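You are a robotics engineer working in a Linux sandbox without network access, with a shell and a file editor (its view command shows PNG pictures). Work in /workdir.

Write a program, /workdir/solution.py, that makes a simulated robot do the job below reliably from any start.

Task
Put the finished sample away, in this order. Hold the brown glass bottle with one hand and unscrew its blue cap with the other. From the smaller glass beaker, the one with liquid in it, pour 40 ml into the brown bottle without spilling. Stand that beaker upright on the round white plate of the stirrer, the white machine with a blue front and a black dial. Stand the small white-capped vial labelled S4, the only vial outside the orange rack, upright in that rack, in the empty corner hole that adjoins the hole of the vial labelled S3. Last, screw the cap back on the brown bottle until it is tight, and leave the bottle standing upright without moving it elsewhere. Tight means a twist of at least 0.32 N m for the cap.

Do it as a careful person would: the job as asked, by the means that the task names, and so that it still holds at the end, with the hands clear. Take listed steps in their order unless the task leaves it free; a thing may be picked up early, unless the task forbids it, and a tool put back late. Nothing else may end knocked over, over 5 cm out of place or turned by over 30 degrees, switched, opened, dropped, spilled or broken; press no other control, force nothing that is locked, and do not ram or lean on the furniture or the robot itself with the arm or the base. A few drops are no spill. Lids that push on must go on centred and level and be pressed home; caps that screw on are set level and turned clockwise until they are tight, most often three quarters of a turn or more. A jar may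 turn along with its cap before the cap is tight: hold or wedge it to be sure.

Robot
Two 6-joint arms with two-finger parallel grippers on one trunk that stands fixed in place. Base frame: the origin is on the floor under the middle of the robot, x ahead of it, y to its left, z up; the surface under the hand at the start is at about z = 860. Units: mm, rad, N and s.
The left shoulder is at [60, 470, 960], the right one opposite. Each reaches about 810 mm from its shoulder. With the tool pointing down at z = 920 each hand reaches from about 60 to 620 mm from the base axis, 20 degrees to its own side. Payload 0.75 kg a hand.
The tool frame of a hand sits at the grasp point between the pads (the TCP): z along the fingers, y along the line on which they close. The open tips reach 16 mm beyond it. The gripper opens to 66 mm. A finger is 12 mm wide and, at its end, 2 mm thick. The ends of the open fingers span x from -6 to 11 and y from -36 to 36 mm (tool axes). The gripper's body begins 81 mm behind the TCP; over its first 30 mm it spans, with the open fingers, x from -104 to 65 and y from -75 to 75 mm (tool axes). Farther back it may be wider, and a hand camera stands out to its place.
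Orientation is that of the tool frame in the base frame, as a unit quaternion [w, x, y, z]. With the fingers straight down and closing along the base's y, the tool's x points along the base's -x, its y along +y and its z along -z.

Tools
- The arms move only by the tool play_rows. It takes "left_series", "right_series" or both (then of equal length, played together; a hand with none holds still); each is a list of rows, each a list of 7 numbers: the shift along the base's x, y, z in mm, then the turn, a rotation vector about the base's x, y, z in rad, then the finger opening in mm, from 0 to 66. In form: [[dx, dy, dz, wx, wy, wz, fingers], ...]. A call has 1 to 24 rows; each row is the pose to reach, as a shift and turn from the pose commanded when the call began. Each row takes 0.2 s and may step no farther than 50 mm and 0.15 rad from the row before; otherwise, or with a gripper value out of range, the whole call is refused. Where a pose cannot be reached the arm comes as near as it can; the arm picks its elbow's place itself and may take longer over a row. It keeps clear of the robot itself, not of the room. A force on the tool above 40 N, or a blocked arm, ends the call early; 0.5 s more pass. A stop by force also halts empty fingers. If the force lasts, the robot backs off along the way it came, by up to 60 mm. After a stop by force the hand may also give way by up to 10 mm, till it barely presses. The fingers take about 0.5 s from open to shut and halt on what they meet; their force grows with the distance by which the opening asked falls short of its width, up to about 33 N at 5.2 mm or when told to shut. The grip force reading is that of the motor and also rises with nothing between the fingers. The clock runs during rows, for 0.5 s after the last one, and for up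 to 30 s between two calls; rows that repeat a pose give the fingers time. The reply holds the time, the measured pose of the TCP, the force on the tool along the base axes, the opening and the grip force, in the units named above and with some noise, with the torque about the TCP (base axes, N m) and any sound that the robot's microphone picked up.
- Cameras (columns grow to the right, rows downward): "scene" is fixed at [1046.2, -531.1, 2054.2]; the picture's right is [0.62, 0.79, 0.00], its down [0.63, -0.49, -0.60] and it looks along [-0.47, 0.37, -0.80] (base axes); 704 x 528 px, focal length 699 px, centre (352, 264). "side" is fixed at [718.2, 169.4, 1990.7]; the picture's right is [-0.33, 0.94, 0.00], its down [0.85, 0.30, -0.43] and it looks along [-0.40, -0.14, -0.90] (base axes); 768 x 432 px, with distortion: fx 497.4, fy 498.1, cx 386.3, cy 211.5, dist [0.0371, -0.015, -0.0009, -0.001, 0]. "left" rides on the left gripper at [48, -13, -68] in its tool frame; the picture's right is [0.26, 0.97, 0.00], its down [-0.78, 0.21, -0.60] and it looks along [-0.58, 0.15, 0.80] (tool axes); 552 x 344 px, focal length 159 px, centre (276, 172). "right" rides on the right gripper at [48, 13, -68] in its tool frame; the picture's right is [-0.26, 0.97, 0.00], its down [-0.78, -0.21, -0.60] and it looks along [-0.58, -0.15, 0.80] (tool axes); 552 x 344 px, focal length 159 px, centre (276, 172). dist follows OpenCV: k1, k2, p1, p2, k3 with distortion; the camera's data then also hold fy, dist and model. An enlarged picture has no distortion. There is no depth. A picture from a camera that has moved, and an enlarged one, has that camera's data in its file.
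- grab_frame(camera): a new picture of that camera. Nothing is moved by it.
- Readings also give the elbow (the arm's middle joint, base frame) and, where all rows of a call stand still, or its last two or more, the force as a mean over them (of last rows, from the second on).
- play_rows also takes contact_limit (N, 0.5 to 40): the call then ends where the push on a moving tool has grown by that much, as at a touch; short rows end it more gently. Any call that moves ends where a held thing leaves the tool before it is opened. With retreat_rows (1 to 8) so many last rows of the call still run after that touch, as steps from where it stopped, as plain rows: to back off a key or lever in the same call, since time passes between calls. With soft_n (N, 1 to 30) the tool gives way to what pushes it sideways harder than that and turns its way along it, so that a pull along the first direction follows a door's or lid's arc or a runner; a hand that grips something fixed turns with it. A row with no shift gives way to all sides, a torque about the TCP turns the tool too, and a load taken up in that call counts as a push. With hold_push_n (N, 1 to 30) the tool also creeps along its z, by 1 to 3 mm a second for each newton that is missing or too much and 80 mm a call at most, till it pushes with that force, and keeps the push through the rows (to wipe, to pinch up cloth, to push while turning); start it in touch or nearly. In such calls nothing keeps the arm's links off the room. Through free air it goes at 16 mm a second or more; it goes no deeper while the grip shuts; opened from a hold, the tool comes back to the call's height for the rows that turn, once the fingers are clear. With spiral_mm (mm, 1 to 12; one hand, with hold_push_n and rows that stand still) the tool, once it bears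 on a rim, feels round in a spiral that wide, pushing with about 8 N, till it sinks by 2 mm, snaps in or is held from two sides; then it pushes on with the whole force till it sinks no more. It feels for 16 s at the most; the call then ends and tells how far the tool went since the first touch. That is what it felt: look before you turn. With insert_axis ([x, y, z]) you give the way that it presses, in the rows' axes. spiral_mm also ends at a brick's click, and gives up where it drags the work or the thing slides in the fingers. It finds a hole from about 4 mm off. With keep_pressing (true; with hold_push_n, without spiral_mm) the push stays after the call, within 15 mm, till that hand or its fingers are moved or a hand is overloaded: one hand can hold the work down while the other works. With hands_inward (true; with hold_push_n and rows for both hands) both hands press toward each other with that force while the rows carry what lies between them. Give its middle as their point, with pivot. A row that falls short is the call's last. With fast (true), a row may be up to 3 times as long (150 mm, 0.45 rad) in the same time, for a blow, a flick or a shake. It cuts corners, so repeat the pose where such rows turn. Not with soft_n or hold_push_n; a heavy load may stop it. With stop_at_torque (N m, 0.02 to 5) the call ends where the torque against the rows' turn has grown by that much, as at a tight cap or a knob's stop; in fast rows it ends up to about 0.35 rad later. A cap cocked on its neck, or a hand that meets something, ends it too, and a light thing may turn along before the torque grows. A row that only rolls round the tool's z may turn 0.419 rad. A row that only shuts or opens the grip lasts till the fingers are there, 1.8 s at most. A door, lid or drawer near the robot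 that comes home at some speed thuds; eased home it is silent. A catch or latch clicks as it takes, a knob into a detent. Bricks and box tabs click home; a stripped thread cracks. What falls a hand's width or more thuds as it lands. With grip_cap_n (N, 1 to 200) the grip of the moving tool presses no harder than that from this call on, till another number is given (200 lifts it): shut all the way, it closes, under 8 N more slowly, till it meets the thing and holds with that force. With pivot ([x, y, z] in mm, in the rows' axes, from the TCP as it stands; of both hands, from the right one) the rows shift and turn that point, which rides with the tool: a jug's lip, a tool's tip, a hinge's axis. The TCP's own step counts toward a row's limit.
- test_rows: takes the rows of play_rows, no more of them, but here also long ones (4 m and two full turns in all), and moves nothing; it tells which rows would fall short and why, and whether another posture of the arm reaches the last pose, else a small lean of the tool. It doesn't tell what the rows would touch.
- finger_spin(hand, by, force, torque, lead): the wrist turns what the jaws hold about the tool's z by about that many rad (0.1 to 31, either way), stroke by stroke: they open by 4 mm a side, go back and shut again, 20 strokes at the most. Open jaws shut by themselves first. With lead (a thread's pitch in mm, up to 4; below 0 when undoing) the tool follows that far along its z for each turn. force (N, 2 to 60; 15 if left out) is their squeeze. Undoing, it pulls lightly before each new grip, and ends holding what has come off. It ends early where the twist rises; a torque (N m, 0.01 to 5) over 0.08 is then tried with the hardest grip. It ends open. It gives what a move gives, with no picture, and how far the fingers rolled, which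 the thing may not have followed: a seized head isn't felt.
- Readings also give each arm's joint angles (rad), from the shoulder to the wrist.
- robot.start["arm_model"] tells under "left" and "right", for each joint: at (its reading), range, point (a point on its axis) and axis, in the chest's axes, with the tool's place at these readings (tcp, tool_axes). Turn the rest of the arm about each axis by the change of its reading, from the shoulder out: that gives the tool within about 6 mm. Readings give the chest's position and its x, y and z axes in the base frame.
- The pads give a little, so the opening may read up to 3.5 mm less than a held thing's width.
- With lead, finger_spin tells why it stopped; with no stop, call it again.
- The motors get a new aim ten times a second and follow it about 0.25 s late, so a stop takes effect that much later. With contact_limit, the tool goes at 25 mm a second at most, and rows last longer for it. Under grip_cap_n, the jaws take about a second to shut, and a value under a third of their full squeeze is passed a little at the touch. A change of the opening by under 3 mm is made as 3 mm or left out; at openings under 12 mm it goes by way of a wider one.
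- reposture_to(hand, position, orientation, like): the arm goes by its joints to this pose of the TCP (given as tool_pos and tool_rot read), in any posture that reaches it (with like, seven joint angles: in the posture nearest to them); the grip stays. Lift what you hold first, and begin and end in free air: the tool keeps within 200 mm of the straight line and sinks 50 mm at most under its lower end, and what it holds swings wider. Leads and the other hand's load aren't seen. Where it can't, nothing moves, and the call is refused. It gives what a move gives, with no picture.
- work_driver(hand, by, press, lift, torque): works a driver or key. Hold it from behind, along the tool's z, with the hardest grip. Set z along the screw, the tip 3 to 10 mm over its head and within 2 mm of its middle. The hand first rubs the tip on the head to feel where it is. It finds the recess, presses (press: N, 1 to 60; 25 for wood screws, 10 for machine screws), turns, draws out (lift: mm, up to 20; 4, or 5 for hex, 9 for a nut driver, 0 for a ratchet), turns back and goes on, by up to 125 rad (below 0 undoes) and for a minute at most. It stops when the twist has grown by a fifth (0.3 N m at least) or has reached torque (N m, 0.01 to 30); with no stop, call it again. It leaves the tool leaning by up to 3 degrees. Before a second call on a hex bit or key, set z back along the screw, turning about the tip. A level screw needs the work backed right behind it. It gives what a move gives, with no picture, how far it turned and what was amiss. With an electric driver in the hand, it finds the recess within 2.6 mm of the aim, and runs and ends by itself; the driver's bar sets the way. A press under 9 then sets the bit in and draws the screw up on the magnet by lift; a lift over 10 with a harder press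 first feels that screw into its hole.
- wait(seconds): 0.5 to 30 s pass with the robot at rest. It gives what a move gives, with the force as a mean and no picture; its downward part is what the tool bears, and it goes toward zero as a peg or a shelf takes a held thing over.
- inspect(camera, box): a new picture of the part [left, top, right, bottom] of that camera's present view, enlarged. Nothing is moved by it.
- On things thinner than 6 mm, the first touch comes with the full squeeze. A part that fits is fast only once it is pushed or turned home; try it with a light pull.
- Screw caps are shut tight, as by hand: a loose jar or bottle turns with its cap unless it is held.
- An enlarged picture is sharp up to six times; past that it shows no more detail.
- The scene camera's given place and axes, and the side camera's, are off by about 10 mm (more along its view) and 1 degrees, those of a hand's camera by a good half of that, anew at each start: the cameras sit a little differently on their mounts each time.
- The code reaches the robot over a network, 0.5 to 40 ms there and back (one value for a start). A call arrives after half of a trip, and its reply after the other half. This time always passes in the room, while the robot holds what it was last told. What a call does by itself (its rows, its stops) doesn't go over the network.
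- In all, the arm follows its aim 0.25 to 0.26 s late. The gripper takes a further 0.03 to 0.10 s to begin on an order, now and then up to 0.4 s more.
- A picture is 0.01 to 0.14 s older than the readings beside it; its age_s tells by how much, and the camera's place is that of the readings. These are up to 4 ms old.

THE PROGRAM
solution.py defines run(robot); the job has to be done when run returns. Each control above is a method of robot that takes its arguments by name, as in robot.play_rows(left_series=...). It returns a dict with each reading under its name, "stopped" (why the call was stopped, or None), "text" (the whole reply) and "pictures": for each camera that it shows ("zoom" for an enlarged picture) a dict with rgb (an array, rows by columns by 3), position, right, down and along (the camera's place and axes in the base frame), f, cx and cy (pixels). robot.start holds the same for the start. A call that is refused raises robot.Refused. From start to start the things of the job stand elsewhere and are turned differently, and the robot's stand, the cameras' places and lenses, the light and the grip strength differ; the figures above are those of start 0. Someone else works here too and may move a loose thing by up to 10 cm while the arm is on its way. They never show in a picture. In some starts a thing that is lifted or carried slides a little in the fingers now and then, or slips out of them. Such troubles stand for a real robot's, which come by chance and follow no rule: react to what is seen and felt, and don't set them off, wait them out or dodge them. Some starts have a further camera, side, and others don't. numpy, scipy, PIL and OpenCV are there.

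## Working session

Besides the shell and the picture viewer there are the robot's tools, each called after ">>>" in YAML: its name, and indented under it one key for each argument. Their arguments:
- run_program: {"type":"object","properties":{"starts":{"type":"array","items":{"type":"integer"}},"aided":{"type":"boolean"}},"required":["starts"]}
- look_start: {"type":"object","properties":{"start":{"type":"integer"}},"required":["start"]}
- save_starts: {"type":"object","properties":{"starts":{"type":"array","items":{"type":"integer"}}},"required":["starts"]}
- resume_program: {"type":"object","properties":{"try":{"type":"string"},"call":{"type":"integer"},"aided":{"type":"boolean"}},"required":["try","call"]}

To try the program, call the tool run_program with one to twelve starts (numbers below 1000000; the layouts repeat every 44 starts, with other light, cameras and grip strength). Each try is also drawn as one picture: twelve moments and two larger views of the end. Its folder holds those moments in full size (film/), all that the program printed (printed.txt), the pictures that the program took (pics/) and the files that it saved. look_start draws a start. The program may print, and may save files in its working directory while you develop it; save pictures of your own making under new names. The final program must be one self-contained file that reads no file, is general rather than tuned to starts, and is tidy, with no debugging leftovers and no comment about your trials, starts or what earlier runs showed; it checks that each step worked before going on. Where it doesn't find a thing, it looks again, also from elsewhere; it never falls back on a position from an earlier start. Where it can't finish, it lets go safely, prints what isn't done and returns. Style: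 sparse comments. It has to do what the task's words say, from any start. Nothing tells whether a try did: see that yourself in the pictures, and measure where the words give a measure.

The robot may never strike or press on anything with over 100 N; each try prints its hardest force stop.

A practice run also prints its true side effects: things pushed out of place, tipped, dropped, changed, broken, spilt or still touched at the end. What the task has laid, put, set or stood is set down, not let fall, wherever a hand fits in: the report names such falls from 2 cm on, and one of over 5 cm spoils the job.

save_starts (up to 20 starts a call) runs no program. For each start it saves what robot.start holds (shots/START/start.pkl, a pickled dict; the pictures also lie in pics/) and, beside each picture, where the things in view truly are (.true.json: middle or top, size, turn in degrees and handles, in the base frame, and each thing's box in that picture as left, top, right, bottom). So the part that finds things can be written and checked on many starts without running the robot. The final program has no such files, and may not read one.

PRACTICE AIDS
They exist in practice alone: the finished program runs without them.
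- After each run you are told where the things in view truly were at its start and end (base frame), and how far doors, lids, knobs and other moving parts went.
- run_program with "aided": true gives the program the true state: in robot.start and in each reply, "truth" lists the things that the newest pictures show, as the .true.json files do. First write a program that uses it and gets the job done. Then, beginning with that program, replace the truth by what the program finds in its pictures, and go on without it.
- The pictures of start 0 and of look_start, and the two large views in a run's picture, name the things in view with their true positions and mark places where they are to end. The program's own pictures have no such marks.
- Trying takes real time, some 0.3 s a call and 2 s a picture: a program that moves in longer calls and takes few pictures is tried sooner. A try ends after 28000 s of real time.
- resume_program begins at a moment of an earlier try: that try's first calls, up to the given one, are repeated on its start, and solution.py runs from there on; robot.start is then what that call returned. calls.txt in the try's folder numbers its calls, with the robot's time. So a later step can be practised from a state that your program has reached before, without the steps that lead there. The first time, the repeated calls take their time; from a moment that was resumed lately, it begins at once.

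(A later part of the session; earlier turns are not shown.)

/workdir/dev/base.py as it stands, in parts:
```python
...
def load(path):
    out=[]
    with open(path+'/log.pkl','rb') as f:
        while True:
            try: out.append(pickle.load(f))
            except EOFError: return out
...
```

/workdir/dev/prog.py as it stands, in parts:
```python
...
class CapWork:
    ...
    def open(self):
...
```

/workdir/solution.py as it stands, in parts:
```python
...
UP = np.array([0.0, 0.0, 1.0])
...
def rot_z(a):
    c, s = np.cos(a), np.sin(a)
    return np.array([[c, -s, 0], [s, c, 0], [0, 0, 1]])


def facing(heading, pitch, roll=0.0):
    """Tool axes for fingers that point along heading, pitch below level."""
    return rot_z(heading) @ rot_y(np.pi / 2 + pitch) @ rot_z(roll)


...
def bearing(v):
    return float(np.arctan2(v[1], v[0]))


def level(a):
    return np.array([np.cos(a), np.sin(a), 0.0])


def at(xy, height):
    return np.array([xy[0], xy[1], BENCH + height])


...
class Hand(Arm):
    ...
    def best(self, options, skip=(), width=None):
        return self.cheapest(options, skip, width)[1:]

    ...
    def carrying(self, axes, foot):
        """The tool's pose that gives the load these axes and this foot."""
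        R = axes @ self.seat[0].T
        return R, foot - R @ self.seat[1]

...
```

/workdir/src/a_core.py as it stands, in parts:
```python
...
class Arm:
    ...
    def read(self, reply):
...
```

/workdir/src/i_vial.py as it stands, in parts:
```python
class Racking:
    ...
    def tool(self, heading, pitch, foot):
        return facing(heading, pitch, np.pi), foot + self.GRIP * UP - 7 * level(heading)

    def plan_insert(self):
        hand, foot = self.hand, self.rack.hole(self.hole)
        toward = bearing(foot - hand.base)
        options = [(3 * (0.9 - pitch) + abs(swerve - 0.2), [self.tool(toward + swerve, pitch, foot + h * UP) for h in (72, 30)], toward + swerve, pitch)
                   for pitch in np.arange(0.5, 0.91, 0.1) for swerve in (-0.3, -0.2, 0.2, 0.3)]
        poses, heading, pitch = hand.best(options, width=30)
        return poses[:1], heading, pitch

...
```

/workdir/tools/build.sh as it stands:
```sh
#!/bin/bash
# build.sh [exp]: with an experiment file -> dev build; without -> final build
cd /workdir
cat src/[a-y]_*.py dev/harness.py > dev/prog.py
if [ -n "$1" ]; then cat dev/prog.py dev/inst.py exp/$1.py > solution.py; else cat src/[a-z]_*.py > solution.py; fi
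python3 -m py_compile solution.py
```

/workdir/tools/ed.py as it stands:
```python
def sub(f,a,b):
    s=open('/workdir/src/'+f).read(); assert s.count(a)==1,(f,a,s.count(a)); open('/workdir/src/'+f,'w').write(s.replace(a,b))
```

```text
truly, at the start (base frame, mm): lab bottle middle [429.0, -120.0, 928.0], turned -176.0 degrees; small beaker middle [412.0, -286.0, 896.0], turned -139.0 degrees; stirrer plate top [700.0, -220.0, 930.0], turned -90.0 degrees; sample vial middle [400.0, 0.0, 888.0], turned -90.0 degrees; vial rack back third hole top [583.0, 34.0, 864.0], turned -87.0 degrees; cap middle [429.0, -120.0, 989.0], turned -176.0 degrees; fluorescence detector zero key middle [601.0, 540.0, 992.0], slid to -0.0 (shut 0.0, open 1.0); vial cap middle [400.0, 0.0, 914.0], turned -90.0 degrees; fluorescence detector read key middle [601.0, 540.0, 961.0], slid to -0.0 (shut 0.0, open 1.0); fluorescence detector ok key middle [600.0, 568.0, 953.0], slid to -0.0 (shut 0.0, open 1.0); medium beaker middle [535.0, -210.0, 907.0], turned -70.0 degrees; bottle cap middle [650.0, -95.0, 1023.0], turned -90.0 degrees; cell lid middle [694.0, 411.0, 1059.0], turned to -0.0 degrees (shut 0.0, open 120.0); spare eject button middle [686.0, -20.0, 1216.0], slid to -0.0 (shut 0.0, open 2.0); stir bar middle [538.0, -111.0, 864.0], turned -70.0 degrees; stirrer dial middle [586.0, -259.0, 894.0], turned to 0.0 degrees (shut 0.0, open 180.0)
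truly, at the end (base frame, mm): lab bottle middle [428.0, -115.0, 928.0], turned -173.0 degrees; small beaker middle [699.0, -220.0, 966.0], turned -143.0 degrees; stirrer plate top [700.0, -220.0, 930.0], turned -90.0 degrees; sample vial middle [583.0, 33.0, 892.0], turned -77.0 degrees; vial rack back third hole top [583.0, 34.0, 864.0], turned -87.0 degrees; measuring cylinder middle [540.0, -540.0, 985.0], turned -90.0 degrees; fluorescence detector zero key middle [601.0, 540.0, 992.0], slid to -0.0 (shut 0.0, open 1.0); fluorescence detector read key middle [601.0, 540.0, 961.0], slid to -0.0 (shut 0.0, open 1.0); sponge middle [525.0, -350.0, 873.0]; fluorescence detector ok key middle [600.0, 568.0, 953.0], slid to -0.0 (shut 0.0, open 1.0); cap middle [428.0, -115.0, 989.0], turned 139.0 degrees; mixer cup middle [630.0, -430.0, 951.0], slid to -0.0 (shut 0.0, open 4.0); cell lid middle [694.0, 411.0, 1059.0], turned to -0.0 degrees (shut 0.0, open 120.0); glass syringe middle [537.0, 274.0, 865.0], turned 86.0 degrees; medium beaker middle [535.0, -210.0, 907.0], turned -70.0 degrees; vortex mixer middle [630.0, -430.0, 899.0], turned -95.0 degrees
truly, parts that move: fluorescence detector zero key slides from 0 (shut) to 1 (open) mm: -0 at the start, -0 to -0 on the way, -0 at the end; fluorescence detector read key slides from 0 (shut) to 1 (open) mm: -0 at the start, -0 to -0 on the way, -0 at the end; fluorescence detector ok key slides from 0 (shut) to 1 (open) mm: -0 at the start, -0 to -0 on the way, -0 at the end; cell lid turns from 0 (shut) to 120 (open) degrees: -0 at the start, -0 to -0 on the way, -0 at the end; spare eject button slides from 0 (shut) to 2 (open) mm: -0 at the start, -0 to -0 on the way, -0 at the end; stirrer dial turns from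 0 (shut) to 180 (open) degrees: 0 at the start, 0 to 0 on the way, 0 at the end; mixer cup slides from 0 (shut) to 4 (open) mm: -0 at the start, -0 to -0 on the way, -0 at the end; syringe plunger slides from 0 (shut) to 60 (open) mm: -0 at the start, -0 to -0 on the way, -0 at the end
Poured 39.4 ml.
DONE [57.5, 20.9, 19.0, 18.1] 1.16 7.5

start 206: the program ran to its end; ended at 714 s after 422 calls; force stops 0; side effects: none; picture: runs/061_start206/film.png
truly, at the start (base frame, mm): lab bottle middle [413.0, -125.0, 928.0], turned 4.0 degrees; small beaker middle [382.0, -310.0, 896.0], turned -4.0 degrees; stirrer plate top [700.0, -220.0, 930.0], turned -90.0 degrees; sample vial middle [400.0, 0.0, 888.0], turned -90.0 degrees; vial rack back third hole top [583.0, 34.0, 864.0], turned -87.0 degrees; cap middle [413.0, -125.0, 989.0], turned 4.0 degrees; fluorescence detector zero key middle [601.0, 541.0, 992.0], slid to -0.0 (shut 0.0, open 1.0); fluorescence detector read key middle [601.0, 541.0, 961.0], slid to -0.0 (shut 0.0, open 1.0); fluorescence detector ok key middle [600.0, 569.0, 953.0], slid to -0.0 (shut 0.0, open 1.0); vial cap middle [400.0, 0.0, 914.0], turned -90.0 degrees; medium beaker middle [535.0, -210.0, 907.0], turned -70.0 degrees; cell lid middle [694.0, 411.0, 1059.0], turned to -0.0 degrees (shut 0.0, open 120.0); glass syringe middle [537.0, 274.0, 865.0], turned 86.0 degrees; sponge middle [525.0, -350.0, 873.0]; bottle cap middle [650.0, -95.0, 1023.0], turned -90.0 degrees; sealed reference cell middle [608.0, 289.0, 891.0], turned -94.0 degrees
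truly, at the end (base frame, mm): lab bottle middle [411.0, -122.0, 928.0], turned 13.0 degrees; small beaker middle [698.0, -219.0, 966.0], turned -9.0 degrees; stirrer plate top [700.0, -220.0, 930.0], turned -90.0 degrees; sample vial middle [586.0, 32.0, 892.0], turned -76.0 degrees; vial rack back third hole top [583.0, 34.0, 864.0], turned -87.0 degrees; measuring cylinder middle [540.0, -540.0, 985.0], turned -90.0 degrees; fluorescence detector zero key middle [601.0, 541.0, 992.0], slid to -0.0 (shut 0.0, open 1.0); fluorescence detector read key middle [601.0, 541.0, 961.0], slid to -0.0 (shut 0.0, open 1.0); sponge middle [525.0, -350.0, 873.0]; cap middle [411.0, -122.0, 989.0], turned -52.0 degrees; fluorescence detector ok key middle [600.0, 569.0, 953.0], slid to -0.0 (shut 0.0, open 1.0); mixer cup middle [630.0, -430.0, 951.0], slid to -0.0 (shut 0.0, open 4.0); cell lid middle [694.0, 411.0, 1059.0], turned to -0.0 degrees (shut 0.0, open 120.0); glass syringe middle [537.0, 274.0, 865.0], turned 86.0 degrees; medium beaker middle [535.0, -210.0, 907.0], turned -70.0 degrees; vortex mixer middle [630.0, -430.0, 899.0], turned -95.0 degrees
truly, parts that move: fluorescence detector zero key slides from 0 (shut) to 1 (open) mm: -0 at the start, -0 to -0 on the way, -0 at the end; fluorescence detector read key slides from 0 (shut) to 1 (open) mm: -0 at the start, -0 to -0 on the way, -0 at the end; fluorescence detector ok key slides from 0 (shut) to 1 (open) mm: -0 at the start, -0 to -0 on the way, -0 at the end; cell lid turns from 0 (shut) to 120 (open) degrees: -0 at the start, -0 to -0 on the way, -0 at the end; stirrer dial turns from 0 (shut) to 180 (open) degrees: 0 at the start, 0 to 0 on the way, 0 at the end; mixer cup slides from 0 (shut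) to 4 (open) mm: -0 at the start, -0 to -0 on the way, -0 at the end; spare eject button slides from 0 (shut) to 2 (open) mm: -0 at the start, -0 to -0 on the way, -0 at the end; syringe plunger slides from 0 (shut) to 60 (open) mm: -0 at the start, -0 to -0 on the way, -0 at the end
Poured 40.3 ml.
DONE [54.4, 14.1] 1.18 7.8
```

```bash
cd /workdir; cat dev/pours.py; python3 dev/pours.py 061
```

```text
import re,sys,glob
sys.path.insert(0,'dev')
import numpy as np
exec(open('src/a_core.py').read()+open('src/c_fit.py').read()+open('src/d_things.py').read())
for d in sorted(sum([glob.glob('runs/%s*/log.txt'%a) for a in sys.argv[1:]],[])):
    out=[]; tip=None; true=None; c0=None; side=None
    for l in open(d):
        w=l.split()
        if 'Pouring.plan_pour' in l: side=w[4]
        if 'review Beaker tip' in l: true=w[-1]
        if 'Pouring.tip' in l: tip=w[3:6]
        if 'Pouring.measure' in l:
            c=float(w[-1])
            if tip: out.append('%.1f>%.1f s%s at %s/%s(%s) off%+.1f'%(c0,c,side,tip[1][:4],tip[2][:4],true,(float(tip[2]) if tip[2]!='None' else np.nan)-np.degrees(Beaker.tilt_for(c))))
            tip=None; c0=c
    print(d[5:-8],' | '.join(out))
061_start200 55.1>14.9 s-0.25 at 77.0/77.1(54) off-1.7
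061_start201 54.9>14.3 s0.00 at 77.2/77.3(54) off-1.9
061_start202 56.1>15.5 s0.00 at 76.5/76.6(53) off-1.9
061_start203 55.8>18.6 s0.25 at 76.7/76.3(53) off-0.4 | 18.6>15.8 s0.25 at 78.0/78.1(70) off-0.3
061_start204 57.2>15.3 s0.00 at 75.8/74.7(55) off-3.9
061_start205 57.5>20.9 s-0.25 at 75.7/75.7(53) off+0.2 | 20.9>19.0 s-0.25 at 77.0/77.0(70) off+0.5 | 19.0>18.1 s-0.25 at 77.7/77.8(70) off+0.9
061_start206 54.4>14.1 s0.25 at 77.5/77.5(55) off-1.8
061_start231 56.5>18.6 s-0.50 at 76.3/76.5(54) off-0.2 | 18.6>17.8 s-0.50 at 77.7/77.3(71) off+0.2
061_start233 54.8>16.6 s0.75 at 77.2/77.1(53) off-0.7 | 16.6>14.7 s0.75 at 78.7/78.6(71) off-0.4
061_start234 55.8>19.2 s-0.50 at 76.7/76.6(53) off+0.3 | 19.2>14.8 s-0.50 at 78.0/77.0(70) off-1.9
061_start236 54.8>15.0 s-0.50 at 77.2/77.2(54) off-1.5
061_start238 58.0>16.3 s0.75 at 75.4/75.8(53) off-2.2
```

```bash
cd /workdir; python3 - <<'E'
import pickle,glob,json
f=glob.glob('shots/*/')[0]
print(f)
import os
print(os.listdir(f), os.listdir(f+'pics') if os.path.exists(f+'pics') else '')
for g in glob.glob(f+'**/*scene*.true.json',recursive=True):
    t=json.load(open(g))
    t=t if isinstance(t,list) else t.get('things',t)
    for x in t:
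        if any(k in str(x.get('name')) for k in ('beaker','lab bottle','cap')): print(x)
E
tail -30 runs/061_start234/printed.txt; ls runs/061_start234 | head -30
```

```text
shots/3/
['start.pkl', 'pics'] ['000_scene.png', '000_left.json', '000_left.png', '000_side.true.json', '000_scene.json', '000_scene.true.json', '000_right.true.json', '000_right.png', '000_left.true.json', '000_side.json', '000_right.json', '000_side.png']
{'name': 'lab bottle', 'centre': [377.0, -133.0, 928.0], 'size': [70.0, 70.0, 136.0], 'yaw': -67.0, 'tilt': 0, 'foot_top_z': [860.0, 996.0], 'box': [324, 320, 366, 384]}
{'name': 'small beaker', 'centre': [330.0, -295.0, 896.0], 'size': [56.0, 53.0, 71.0], 'yaw': 145.0, 'tilt': 0, 'foot_top_z': [860.0, 931.0], 'box': [347, 402, 384, 460]}
{'name': 'cap', 'centre': [377.0, -133.0, 989.0], 'size': [47.0, 47.0, 26.0], 'yaw': -67.0, 'tilt': 0, 'foot_top_z': [976.0, 1002.0], 'box': [330, 298, 360, 329]}
{'name': 'vial cap', 'centre': [350.0, 0.0, 914.0], 'size': [30.0, 30.0, 12.0], 'yaw': -90.0, 'tilt': 0, 'foot_top_z': [908.0, 920.0], 'box': [291, 299, 308, 314]}
{'name': 'medium beaker', 'centre': [485.0, -210.0, 907.0], 'size': [75.0, 71.0, 95.0], 'yaw': -70.0, 'tilt': 0, 'foot_top_z': [860.0, 955.0], 'box': [404, 323, 449, 393]}
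{'name': 'bottle cap', 'centre': [600.0, -95.0, 1023.0], 'size': [53.0, 53.0, 25.0], 'yaw': -90.0, 'tilt': 0, 'foot_top_z': [1010.0, 1035.0], 'box': [434, 233, 466, 262]}
Poured 41.0 ml.
FAIL stand 309 Failed('the small beaker has slid in the fingers')
DONE [55.8, 19.3, 14.8] 0.88 7.6
calls.txt
f059_1_Bottle.jpg
f059_1_Bottle.vw
f066_2_Bottle.jpg
f066_2_Bottle.vw
f077_3_Bottle.jpg
f077_3_Bottle.vw
f122_4_Cap.jpg
f122_4_Cap.vw
f148_5_Bottle.jpg
f148_5_Bottle.vw
f150_6_Bottle.jpg
f150_6_Bottle.vw
f156_7_Beaker.jpg
f156_7_Beaker.vw
f159_8_Beaker.jpg
f159_8_Beaker.vw
f160_10_Beaker.jpg
f160_10_Beaker.vw
f160_11_Beaker.jpg
f160_11_Beaker.vw
f160_9_Beaker.jpg
f160_9_Beaker.vw
f166_12_Beaker.jpg
f166_12_Beaker.vw
f174_r_Beaker.jpg
f174_r_Beaker.vw
f179_r_Beaker.jpg
f179_r_Beaker.vw
f180_13_Bottle.jpg
```

```bash
cd /workdir; cat src/b_survey.py src/c_fit.py
```

```text
class Bench:
    """Map of the bench top from the scene camera; hand pictures matched to it calibrate cameras and arms."""

    AREA = (240.0, 720.0, -620.0, 480.0)
    SCENE_SPREAD = [8, 8, 12, 0.015, 0.015, 0.015]
    JOINT_SPREAD = [0.02, 0.015, 0.015, 0.06, 0.05, 0.06]
    SAG_SPREAD = [0.004, 0.004, 0.006]
    # x, y towards the arm's side, height, swerve, pitch, roll
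    TOUR = [(340, 330, 270, 0.0, 1.95, 0.0), (330, 190, 250, 0.2, 1.65, 1.3), (380, 150, 250, -0.2, 1.5, -1.4),
            (400, 60, 250, 0.0, 0.6, -2.6), (420, 0, 250, 0.3, 0.2, -1.9), (400, 100, 240, 0.0, 1.1, 0.0),
            (420, 20, 250, -0.3, 0.4, 1.9), (400, -100, 250, 0.15, 0.7, 2.9), (470, 80, 240, 0.15, 0.85, 2.9),
            (380, 250, 250, 0.2, 0.9, 2.6), (330, 420, 230, 0.1, 1.1, 2.8)]

    def __init__(self, robot, arms):
        self.robot, self.arms = robot, arms
        self.given = View(robot.start['pictures']['scene'])
        self.error = np.zeros(6)
        self.sightings = []
        x0, x1, y0, y1 = self.AREA
        x, y = np.meshgrid(np.arange(x0, x1), np.arange(y0, y1), indexing='ij')
        self.grid = np.dstack([x, y, np.full_like(x, BENCH)])
        self.pixels = self.given.project(self.grid)

    def scene(self):
        return self.given.shifted(self.error)

    def zoom(self, target, radius):
        """An enlarged picture from the scene camera."""
        scene = self.scene()
        h, w = scene.rgb.shape[:2]
        box = box_round((target - scene.p) @ scene.R, radius, scene.f, scene.centre, w, h)
        return View(self.robot.inspect(camera='scene', box=box)['pictures']['zoom']).placed(scene.R, scene.p)

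    def mosaic(self, scale=3):
        """The scene camera's view of the bench, put together from enlarged pictures."""
        view = self.scene()
        h, w = view.rgb.shape[:2]
        wanted = view.project(self.grid[30:400:20, 150:900:20].reshape(-1, 3))
        whole = self.robot.inspect(camera='scene', box=[0, 0, w, h])['pictures']['zoom']['rgb']
        rgb = cv2.resize(whole, None, fx=scale, fy=scale, interpolation=cv2.INTER_CUBIC)
        view.f, view.centre = view.f * scale, view.centre * scale
        for i, j in np.ndindex(scale, scale):
            box = [i * w // scale, j * h // scale, -(-(i + 1) * w // scale), -(-(j + 1) * h // scale)]
            if np.all((wanted > box[:2]) & (wanted < box[2:]), axis=1).sum() < 8:
                continue
            tile = View(self.robot.inspect(camera='scene', box=box)['pictures']['zoom'])
            k = view.f / tile.f
            shift = view.centre - k * tile.centre + 0.5 * (k - 1)
            rgb = cv2.warpAffine(tile.rgb, np.array([[k, 0, shift[0]], [0, k, shift[1]]]), rgb.shape[1::-1],
                                 dst=rgb, borderMode=cv2.BORDER_TRANSPARENT)
        view.rgb = rgb
        return view

    def flatten(self, view):
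        """Fine texture of the bench as seen from straight above at 1 mm a pixel, and where it is valid."""
        uv = view.project(self.grid)
        blur = ((self.grid - view.p) ** 2).sum(2) / (view.p[2] - BENCH) / view.f
        valid = view.inside(uv, 1) & (view.depth(self.grid) > 10) & (blur < 5)
        valid = cv2.erode(valid.astype(np.uint8), np.ones((9, 9), np.uint8))
        grey = np.log(view.rgb.astype(np.float32).mean(2) + 8)
        flat = view.sample(cv2.GaussianBlur(grey, (0, 0), 0.5), uv)
        fine = cv2.GaussianBlur(flat, (0, 0), 1.2) - cv2.GaussianBlur(flat, (0, 0), 7)
        return np.clip(fine, -0.5, 0.3) * valid, valid

    def draw(self):
        self.overview = self.mosaic()
        self.map, valid = self.flatten(self.overview)
        grain = cv2.cornerMinEigenVal(cv2.GaussianBlur(self.map, (0, 0), 1), 15)
        grain *= cv2.erode(valid, np.ones((21, 21), np.uint8))
        peaks = (grain == cv2.dilate(grain, np.ones((17, 17), np.uint8))) & (grain > np.percentile(grain[valid > 0], 60))
        self.marks = np.argwhere(peaks)

    def match(self, view, half, reach, least):
        """Marks found again in a view: their numbers, pixels, weights (2 by 2) and scores."""
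        flat, valid = self.flatten(view)
        pad = half + reach
        flat, drawn = np.pad(flat, pad), np.pad(self.map, pad)
        valid = cv2.dilate(valid, np.ones((reach, reach), np.uint8))
        found = []
        for n, (i, j) in enumerate(self.marks):
            if not valid[i, j]:
                continue
            patch = drawn[i + reach:i + pad + half + 1, j + reach:j + pad + half + 1]
            s = cv2.matchTemplate(flat[i:i + 2 * pad + 1, j:j + 2 * pad + 1], patch, cv2.TM_CCOEFF_NORMED)
            a, b = np.unravel_index(s.argmax(), s.shape)
            if s[a, b] < least or min(a, b) < 1 or max(a, b) >= 2 * reach:
                continue
            s = s[a - 1:a + 2, b - 1:b + 2].astype(float)
            mixed = (s[2, 0] + s[0, 2] - s[0, 0] - s[2, 2]) / 4
            curve = np.array([[2 * s[1, 1] - s[0, 1] - s[2, 1], mixed], [mixed, 2 * s[1, 1] - s[1, 0] - s[1, 2]]])
            sharp, ways = np.linalg.eigh(curve)
            if sharp[0] < 1e-4:
                continue
            fine = np.linalg.solve(curve, [(s[2, 1] - s[0, 1]) / 2, (s[1, 2] - s[1, 0]) / 2])
            if np.abs(fine).max() < 1.5:
                place = self.grid[i, j] + [a - reach + fine[0], b - reach + fine[1], 0]
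                found.append((n, view.project(place), (ways * np.sqrt(sharp / sharp[1])).T, s[1, 1]))
        return [np.array(column) for column in zip(*found)] if len(found) >= 6 else None

    def register(self, arm, view, reach):
        """Match a hand picture to the map and keep what fits one camera pose."""
        x, rng = np.zeros(6), np.random.default_rng(0)
        spread = np.array([20, 20, 20, 0.07, 0.07, 0.07])
        for half, far, least, noise in ((32, reach, 0.4, 4), (22, 10, 0.55, 1.5), (16, 4, 0.65, 0.5)):
            found = self.match(view.shifted(x), half, far, least)
            if found is None:
                return False
            which, uv, weight, score = found
            places = self.grid[tuple(self.marks[which].T)]

            def misses(y):
                return np.einsum('nij,nj->ni', weight, (view.shifted(y).hit(uv) - places)[:, :2]).ravel()

            if half == 32:
                now = misses(x)
                J = np.array([misses(0.01 * d) - now for d in np.diag(spread)]).T * 100
                guesses = []
                for _ in range(300):
                    k = 2 * rng.choice(len(which), 3, replace=False)
                    A = J[np.r_[k, k + 1]]
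                    y = np.linalg.solve(A.T @ A + 5 * np.eye(6), -A.T @ now[np.r_[k, k + 1]])
                    guesses.append((score @ np.exp(-((now + J @ y).reshape(-1, 2) ** 2).sum(1) / 32), y))
                x = max(guesses, key=lambda guess: guess[0])[1] * spread
            x = least_squares(lambda y: np.r_[misses(y) / noise, y / spread], x, loss='cauchy', x_scale=spread).x
        good = np.linalg.norm(misses(x).reshape(-1, 2), axis=1) < 1.2
        if good.sum() < max(8, 0.6 * len(good)):
            return False
        self.sightings.append((arm, view, self.pixels[tuple(self.marks[which[good]].T)], uv[good], weight[good]))
        return True

    def adjust(self):
        """Fit the scene camera's and both arms' errors to all sightings; gives each sighting's misfit."""
        if not self.sightings:
            return []
        spread = np.concatenate([self.SCENE_SPREAD] + [np.r_[self.JOINT_SPREAD, a.camera_spread, self.SAG_SPREAD] for a in self.arms])
        prior = np.concatenate([np.zeros(6)] + [np.r_[np.zeros(6), a.camera_error, np.zeros(3)] for a in self.arms])
        part = {self.arms[0]: slice(6, 21), self.arms[1]: slice(21, 36)}

        def misses(x):
            scene = self.given.shifted(x[:6])
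            return [np.einsum('nij,nj->ni', weight,
                              (view.placed(*arm.eye(view.q, x[part[arm]])).hit(uv) - scene.hit(pixels))[:, :2]).ravel()
                    for arm, view, pixels, uv, weight in self.sightings]

        x = np.r_[self.error, self.arms[0].error, self.arms[1].error]
        x = least_squares(lambda y: np.r_[softened(np.concatenate(misses(y)) / 1.2), (y - prior) / spread], x,
                          x_scale=spread, max_nfev=8).x
        self.error = x[:6]
        scene = self.scene()
        self.grid = scene.hit(self.pixels)
        self.overview = self.overview.placed(scene.R, scene.p)
        for arm in self.arms:
            arm.error = x[part[arm]]
        return [float(np.sqrt(np.mean(m ** 2))) for m in misses(x)]

    def parking(self, arm):
        """Joint readings at which the arm is out of the way and hides least from the scene camera."""
        wanted, eye = self.grid[50:300:20, 200:800:20], self.scene().p
        places = [(abs(a), arm.solve(facing(a, 1.4), at(arm.base + 250 * level(a), 330)))
                  for a in np.sign(arm.base[1]) * np.arange(0, 1.8, 0.35)]
        return min(places, key=lambda place: arm.hides(eye, wanted, place[1]).mean() + 0.01 * place[0])[1]

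    def tour(self, arm):
        """Joint readings from which a hand sees the bench from many sides."""
        side = np.sign(arm.base[1])
        stops = []
        for x, y, height, swerve, pitch, roll in self.TOUR:
            p = at((x, side * y), height)
            stops.append(arm.solve(facing(bearing(p - arm.base) + side * swerve, pitch, side * roll), p))
        return [q for q in stops if q is not None]

    def calibrate(self, arm, views):
        """Find an arm's errors from its pictures."""
        sight_fingers(arm, views)
        for last_round in (False, True):
            for view in views:
                used = [s[1].q for s in self.sightings if s[0] is arm]
                if not any(q is view.q for q in used):
                    reach = 55 if len(used) < 3 else 12 if last_round else 25
                    if self.register(arm, view.placed(*arm.eye(view.q)), reach):
                        self.adjust()
            misfits = self.adjust()
            while max(misfits, default=0) > 1.5:
                del self.sightings[np.argmax(misfits)]
                misfits = self.adjust()
        return sum(s[0] is arm for s in self.sightings) >= 5


def softened(misses):
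    return misses * np.sqrt(2 / (1 + np.sqrt(1 + misses ** 2)))


def sight_fingers(arm, views):
    """Find how the camera sits on the hand from the outline of the open fingers."""
    grey = np.percentile([view.rgb.mean(2) for view in views], 75, axis=0).astype(np.float32)
    grey = cv2.resize(grey, None, fx=3, fy=3, interpolation=cv2.INTER_CUBIC)
    dark = (grey < np.percentile(grey, [8, 65]).mean()).astype(np.uint8)
    outside = cv2.distanceTransform(1 - dark, cv2.DIST_L2, 5) - cv2.distanceTransform(dark, cv2.DIST_L2, 5)
    outside = cv2.GaussianBlur(outside / 3, (0, 0), 3).astype(float)
    finger = np.vstack([np.linspace([2.1, 33, 15.5], [5.3, 33, 15.5], 3), np.linspace([-3.1, 33.6, 9.9], [-19.3, 38, -35], 9),
                        np.linspace([9.2, 37.7, 11.1], [14.7, 48.6, -15], 7)])
    outline, camera = np.vstack([finger, finger * [1, -1, 1]]), views[0].placed(*arm.mount)

    def misses(x):
        return map_coordinates(outside, (3 * camera.shifted(x).project(outline) - 0.5).T[::-1], order=1, mode='nearest')

    spread = np.array([6, 6, 6, 0.008, 0.008, 0.008])
    x = min((np.r_[3.0 * np.array(k) - 12, 0, 0, 0] for k in np.ndindex(9, 9, 9)), key=lambda x: np.abs(misses(x)).mean())
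    x = least_squares(lambda y: np.r_[2 * misses(y), y / spread], x, x_scale=spread).x
    if misses(x).std() < 0.5:
        arm.error[6:12] = x
        arm.camera_error, arm.camera_spread = x, np.array([0.3, 0.3, 0.3, 0.003, 0.003, 0.003])


def tones(rgb, floor=15):
    """Colours on a scale on which a step of 1 is about one percent."""
    return 100 * np.log(rgb.astype(np.float32) + floor)


def brightness(rgb):
    return tones(rgb).mean(2)


def darkness(rgb):
    return -brightness(rgb)


def blueness(rgb):
    return 1.5 * tones(rgb, 80) @ np.float32([-1, 0, 1])


def orangeness(rgb):
    return tones(rgb) @ np.float32([1.3, 0, -1])


def wetness(rgb):
    return tones(rgb) @ np.float32([-2.3, 0.9, 0.9])


def streaks(rgb):
    """The direction of the slope of brightness, as a vector at twice its angle."""
    grey = cv2.GaussianBlur(brightness(rgb), (0, 0), 0.6)
    x, y = cv2.Sobel(grey, -1, 1, 0) / 8, cv2.Sobel(grey, -1, 0, 1) / 8
    a, b, power = (cv2.GaussianBlur(image, (0, 0), 1.0) for image in (x * x - y * y, 2 * x * y, x * x + y * y))
    return np.dstack([a, b]) / (power + 4)[..., None]


def ring(radius, z, n=72):
    a = np.arange(n) * 2 * np.pi / n
    return np.c_[radius * np.cos(a), radius * np.sin(a), np.full(n, float(z))]


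def rectangle(middle, size, z, n=12):
    s, o = (np.arange(n) + 1) / (n + 1) - 0.5, np.full(n, 0.5)
    return np.c_[middle[0] + size[0] * np.r_[s, o, -s, -o], middle[1] + size[1] * np.r_[-o, s, o, -s], np.full(4 * n, float(z))]


class Edge:
    """A contour of a thing: a step down in a signal from inside to outside, or a line of some width."""

    def __init__(self, points, signal, contrast, width=0.0, hull=False, either=False, keep=None):
        self.cloud, self.signal, self.contrast = np.vstack(points), signal, contrast
        self.width, self.hull, self.either, self.keep = width, hull, either, keep

    def points(self, project):
        if not self.hull:
            return self.cloud
        uv = project(self.cloud)
        hull = cv2.convexHull(uv.astype(np.float32), returnPoints=False).ravel()
        hull = np.r_[hull, hull[0]]
        way = np.r_[0, np.cumsum(np.linalg.norm(np.diff(uv[hull], axis=0), axis=1))]
        stops = np.linspace(0, way[-1], 90, endpoint=False)
        return np.column_stack([np.interp(stops, way, self.cloud[hull, k]) for k in range(3)])

    def strength(self, inner, on, outer):
        if not self.width:
            return np.abs(inner - outer) if self.either else inner - outer
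        ridge = on - 0.7 * np.maximum(inner, outer) - 0.3 * np.minimum(inner, outer)
        return np.maximum(ridge, 0.7 * np.minimum(inner, outer) + 0.3 * np.maximum(inner, outer) - on) if self.either else ridge

    def seek(self, view, place, reach):
        """Where the contour lies in a view, up to reach mm off: points, pixels, normals per mm, count of points in view."""
        points = self.points(lambda cloud: view.project(place(cloud)))
        uv = view.project(place(points))
        scale = view.f / max(view.depth(place(points)).mean(), 20)
        soft = max(1.0, 0.35 * scale * self.width if self.width else 0.1 * scale * reach)
        along = np.roll(uv, -1, 0) - np.roll(uv, 1, 0)
        out = along[:, ::-1] * [1, -1] / np.maximum(np.linalg.norm(along, axis=1, keepdims=True), 1e-6)
        out *= np.sign(((uv - uv.mean(0)) * out).sum())
        n = int(2 * (reach * scale + 6 * soft))
        steps = np.arange(-n, n + 1) / 2
        spots = uv[:, None] + steps[:, None] * out[:, None]
        values = sum(view.sample(view.signal(self.signal), spots + k * along[:, None] / 8) for k in (-1, 0, 1)) / 3
        values = cv2.GaussianBlur(values, (2 * int(6 * soft) + 1, 1), 2 * soft, borderType=cv2.BORDER_REPLICATE)
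        gap = int(round((5 if self.width else 3) * soft))
        score = self.strength(np.roll(values, gap, 1), values, np.roll(values, -gap, 1))
        peak = (score >= np.roll(score, 1, 1)) & (score >= np.roll(score, -1, 1)) & (np.abs(steps) <= reach * scale + 0.5)
        merit = np.tanh(score / (4 * self.contrast)) * (1 - 0.5 * (steps / (reach * scale + 1)) ** 2)
        k = np.where(peak, merit, -2).argmax(1)
        a, b, c = (score[np.arange(len(k)), k + d] for d in (-1, 0, 1))
        shown = view.inside(uv, 3) & (True if self.keep is None else self.keep(points))
        good = shown & peak.any(1) & (b > self.contrast)
        offset = steps[k] + 0.25 * (a - c) / np.minimum(a + c - 2 * b, -1e-6)
        return points[good], (uv + offset[:, None] * out)[good], out[good] / scale, shown.sum()

    def alignment(self, view, axes, feet):
        """For each foot, how well the contour runs along the picture's lines. One seen edge-on counts less."""
        points = self.points(lambda cloud: view.project(feet.mean(0) + cloud @ axes.T))
        uv = view.project(feet[:, None] + points @ axes.T)
        x, y = (np.roll(uv, -1, 1) - np.roll(uv, 1, 1)).transpose(2, 0, 1)
        a, b = view.sample(view.signal(streaks), uv).transpose(2, 0, 1)
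        length = np.hypot(x, y) + 1e-6
        along = (a * (y * y - x * x) - 2 * b * x * y) / length ** 2 * view.inside(uv, 1)
        width = np.abs((uv[..., 0] * y - uv[..., 1] * x).sum(1)) / length.sum(1)
        along = along if self.keep is None else along[:, self.keep(points)]
        return along.sum(1) / max(along.shape[1], 30) * np.minimum(1, 0.6 + width / 20)


STANDING = (10, 10, 1, 1e-5, 1e-5, 1e-5)


def tamed(misses):
    return 0.5 * np.sign(misses) * np.sqrt(np.log1p(misses ** 2))


def fit(views, edges, p, R=np.eye(3), spread=STANDING, reaches=(6, 3, 1.5)):
    """Fit a thing's pose to its edges; gives its place, its axes and the share of the edges found in each view."""
    p0, spread, x = np.array(p, float), np.array(spread, float), np.zeros(6)

    def placed(y, points):
        return p0 + y[:3] + points @ (turn(y[3:]) @ R).T

    def misses(y):
        return [((views[i].project(placed(y, points)) - uv) * out).sum(1) for i, points, uv, out, _ in found]

    for reach in reaches:
        found = [(i, *edge.seek(view, lambda points: placed(x, points), reach)) for i, view in enumerate(views) for edge in edges]
        x = least_squares(lambda y: np.r_[tamed(np.concatenate(misses(y)) * 4 / reach), y / spread], x,
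                          x_scale=spread, max_nfev=25).x
    share = np.zeros((2, len(views)))
    for m, (i, *_, n) in zip(misses(x), found):
        share[:, i] += (np.abs(m) < 0.5 * reaches[-1]).sum(), n
    return p0 + x[:3], turn(x[3:]) @ R, share[0] / np.maximum(share[1], 30)


class Plane:
    """A level grid on which pictures are laid to search them for things of known height."""

    def __init__(self, low, high, step=1.5):
        self.step = step
        self.xy = np.dstack(np.meshgrid(np.arange(low[0], high[0], step), np.arange(low[1], high[1], step), indexing='ij'))

    def lay(self, view, signal, height):
        """A view's signal on the grid at this height, and where it is in view and sharp."""
        points = np.dstack([self.xy, np.full(self.xy.shape[:2], BENCH + height)])
        uv = view.project(points)
        blur = ((points - view.p) ** 2).sum(2) / max(view.p[2] - BENCH - height, 1) / view.f
        return view.sample(view.signal(signal), uv), view.inside(uv, 1) & (view.depth(points) > 10) & (blur < 6)

    def circles(self, view, radius, height, signal, contrast, line=False):
        """For each place, the share of a circle round it that shows in the view."""
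        flat, valid = self.lay(view, signal, height)
        flat = cv2.GaussianBlur(flat, (0, 0), 0.7)
        edge = Edge([ring(radius, height)], signal, contrast, width=line)

        def moved(image, d):
            shift = np.float32([[1, 0, -d[1] / self.step], [0, 1, -d[0] / self.step]])
            return cv2.warpAffine(image, shift, image.shape[::-1], borderMode=cv2.BORDER_REPLICATE)

        total = np.zeros_like(flat)
        for out in ring(1, 0, 20):
            across = np.cross(UP, out)
            smooth = (moved(flat, 2 * across) + moved(flat, -2 * across)) / 2
            gap = out * (3 if line else 2)
            strength = edge.strength(moved(smooth, -gap), smooth, moved(smooth, gap))
            total += moved(np.clip(strength / contrast, -0.5, 1) * valid, radius * out) / 20
        return total

    def peaks(self, score, count=3, gap=30):
        """The best places and their scores."""
        score, found = score.copy(), []
        for _ in range(count):
            best = np.unravel_index(score.argmax(), score.shape)
            found.append((at(self.xy[best], 0), float(score[best])))
            score[np.linalg.norm(self.xy - self.xy[best], axis=2) < gap] = -1
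        return found

    def search(self, views, circles, count=3):
        """The places at which most views show these circles."""
        shares = np.sort([sum(self.circles(view, *circle) for circle in circles) for view in views], axis=0)
        return self.peaks(shares[-max(2, len(views) // 4):].mean(0), count)
```

```bash
cd /workdir; cat src/[a-z]_*.py > /tmp/all.py; python3 - <<'E'
import ast,re,collections
s=open('/tmp/all.py').read(); t=ast.parse(s)
names=collections.Counter(re.findall(r'[A-Za-z_][A-Za-z_0-9]*',s))
for n in ast.walk(t):
    if isinstance(n,(ast.FunctionDef,ast.ClassDef)) and names[n.name]<2: print('unused def',n.name)
    if isinstance(n,ast.Name) and isinstance(n.ctx,ast.Store) and names[n.id]<2: print('unused name',n.id,n.lineno)
    if isinstance(n,ast.Attribute) and isinstance(n.ctx,ast.Store) and names[n.attr]<2: print('unused attr',n.attr,n.lineno)
    if isinstance(n,ast.FunctionDef):
        loads={m.id for m in ast.walk(n) if isinstance(m,ast.Name) and isinstance(m.ctx,ast.Load)}
        for a in n.args.args:
            if a.arg not in loads and a.arg not in('self','cls'): print('unused arg',n.name,a.arg)
        for m in ast.walk(n):
            if isinstance(m,ast.Name) and isinstance(m.ctx,ast.Store) and m.id not in loads and m.id!='_': print('unused local',n.name,m.id)
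print(max(len(l) for l in s.splitlines()), sum(len(l)>140 for l in s.splitlines()))
E
```

```text
unused arg search taken
165 3
```

```bash
cd /workdir; awk 'length>135{print FILENAME": "FNR": "length": "$0}' src/*.py
```

```text
src/f_job.py: 97: 136:         options = [(back / 100, [(facing(toward, 0.9), at(thing.place - back * level(toward), height))]) for back in range(70, 300, 20)]
src/f_job.py: 151: 137:         poses, heading, spot = hand.best([(cost, [hand.carrying(rot_z(a), p + h * UP) for h in (50, 10)], a, p) for cost, a, p in spots])
src/i_vial.py: 15: 150:         return hand.best([(abs(swerve + 0.3) + (back - 90) / 100, [(facing(ahead + swerve, 1.0), at(rack.place - back * level(ahead + swerve), 135))])
src/i_vial.py: 36: 152:         options = [(3 * (0.9 - pitch) + abs(swerve - 0.2), [self.tool(toward + swerve, pitch, foot + h * UP) for h in (72, 30)], toward + swerve, pitch)
src/i_vial.py: 44: 165:         options = [(abs(swerve - 0.2), [self.tool(toward + swerve, self.pitch, foot + h * UP - b * level(toward + swerve)) for h, b in ((45, 20), (25, 10), (0, 0))],
```

```bash
cd /workdir; cp -r src /tmp/src_061; PYTHONPATH=tools python3 - <<'E'
from ed import sub
sub('f_job.py', """        options = [(back / 100, [(facing(toward, 0.9), at(thing.place - back * level(toward), height))]) for back in range(70, 300, 20)]
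""", """        options = [(back / 100, [(facing(toward, 0.9), at(thing.place - back * level(toward), height))])
                   for back in range(70, 300, 20)]
""")
sub('f_job.py', """        poses, heading, spot = hand.best([(cost, [hand.carrying(rot_z(a), p + h * UP) for h in (50, 10)], a, p) for cost, a, p in spots])
""", """        options = [(cost, [hand.carrying(rot_z(a), p + h * UP) for h in (50, 10)], a, p) for cost, a, p in spots]
        poses, heading, spot = hand.best(options)
""")
sub('i_vial.py', """        return hand.best([(abs(swerve + 0.3) + (back - 90) / 100, [(facing(ahead + swerve, 1.0), at(rack.place - back * level(ahead + swerve), 135))])
""", """        return hand.best([(abs(swerve + 0.3) + (back - 90) / 100,
                           [(facing(ahead + swerve, 1.0), at(rack.place - back * level(ahead + swerve), 135))])
""")
sub('i_vial.py', """        options = [(3 * (0.9 - pitch) + abs(swerve - 0.2), [self.tool(toward + swerve, pitch, foot + h * UP) for h in (72, 30)], toward + swerve, pitch)
""", """        options = [(3 * (0.9 - pitch) + abs(swerve - 0.2),
                    [self.tool(toward + swerve, pitch, foot + h * UP) for h in (72, 30)], toward + swerve, pitch)
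""")
sub('i_vial.py', """        toward = bearing(foot - hand.base)
        options = [(abs(swerve - 0.2), [self.tool(toward + swerve, self.pitch, foot + h * UP - b * level(toward + swerve)) for h, b in ((45, 20), (25, 10), (0, 0))],
                    toward + swerve) for swerve in np.r_[-1.2:-0.15:0.15, 0.2:1.3:0.15]]
""", """        toward, options = bearing(foot - hand.base), []
        for swerve in np.r_[-1.2:-0.15:0.15, 0.2:1.3:0.15]:
            heading = toward + swerve
            feet = [foot + up * UP - back * level(heading) for up, back in ((45, 20), (25, 10), (0, 0))]
            options.append((abs(swerve - 0.2), [self.tool(heading, self.pitch, p) for p in feet], heading))
""")
E
tools/build.sh; wc -l solution.py; grep -n "#" solution.py; tail -32 solution.py; cp solution.py /workdir/exp/final_a.py.txt
```

```text
2093 solution.py
393:    # x, y towards the arm's side, height, swerve, pitch, roll
1196:                # With the wrist almost straight, the hand creeps on after its readings have come to rest.
1442:                # The beaker is grasped from the side, which takes room before it.
1547:        # Close up the bottle's foot is out of view, so its distance is better known from above.
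1735:            # Sticking joints can pass for the rim, but seldom twice.
1918:            # One go without a halt, so that it does not dribble, and slow at the end, so that it does not gush.
1934:            # A long stream draws more after it than the tilt alone would give.
        foot = self.rack.hole(self.hole)
        self.vial.place = foot
        self.job.verify(self.hand, self.vial, foot, 6)


def attempt(job, name, step, tries=7):
    """Do a step, starting it anew after a trouble; tells whether it is done."""
    for again in range(tries):
        try:
            if again and job.bottle.place is not None:
                job.look_at(job.right, job.bottle)
                job.rest(job.right)
            step()
            return True
        except Exception as trouble:
            print(f'Trouble in {name}: {trouble}.')
            if not any(job.withdraw() for _ in range(3)):
                break
    return False


def run(robot):
    job = Job(robot)
    caps, pouring, racking = CapWork(job), Pouring(job), Racking(job)
    steps = [('finding the things', job.survey), ('opening the bottle', caps.open), ('pouring 40 ml', pouring.pour),
             ('standing the beaker on the stirrer', pouring.stand), ('standing vial S4 in the rack', racking.stow),
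             ('closing the bottle', caps.close)]
    for k, (name, step) in enumerate(steps):
        if not attempt(job, name, step):
            print('Not done: ' + ', '.join(name for name, _ in steps[k:]) + '.')
            return
    print('All done.')
```

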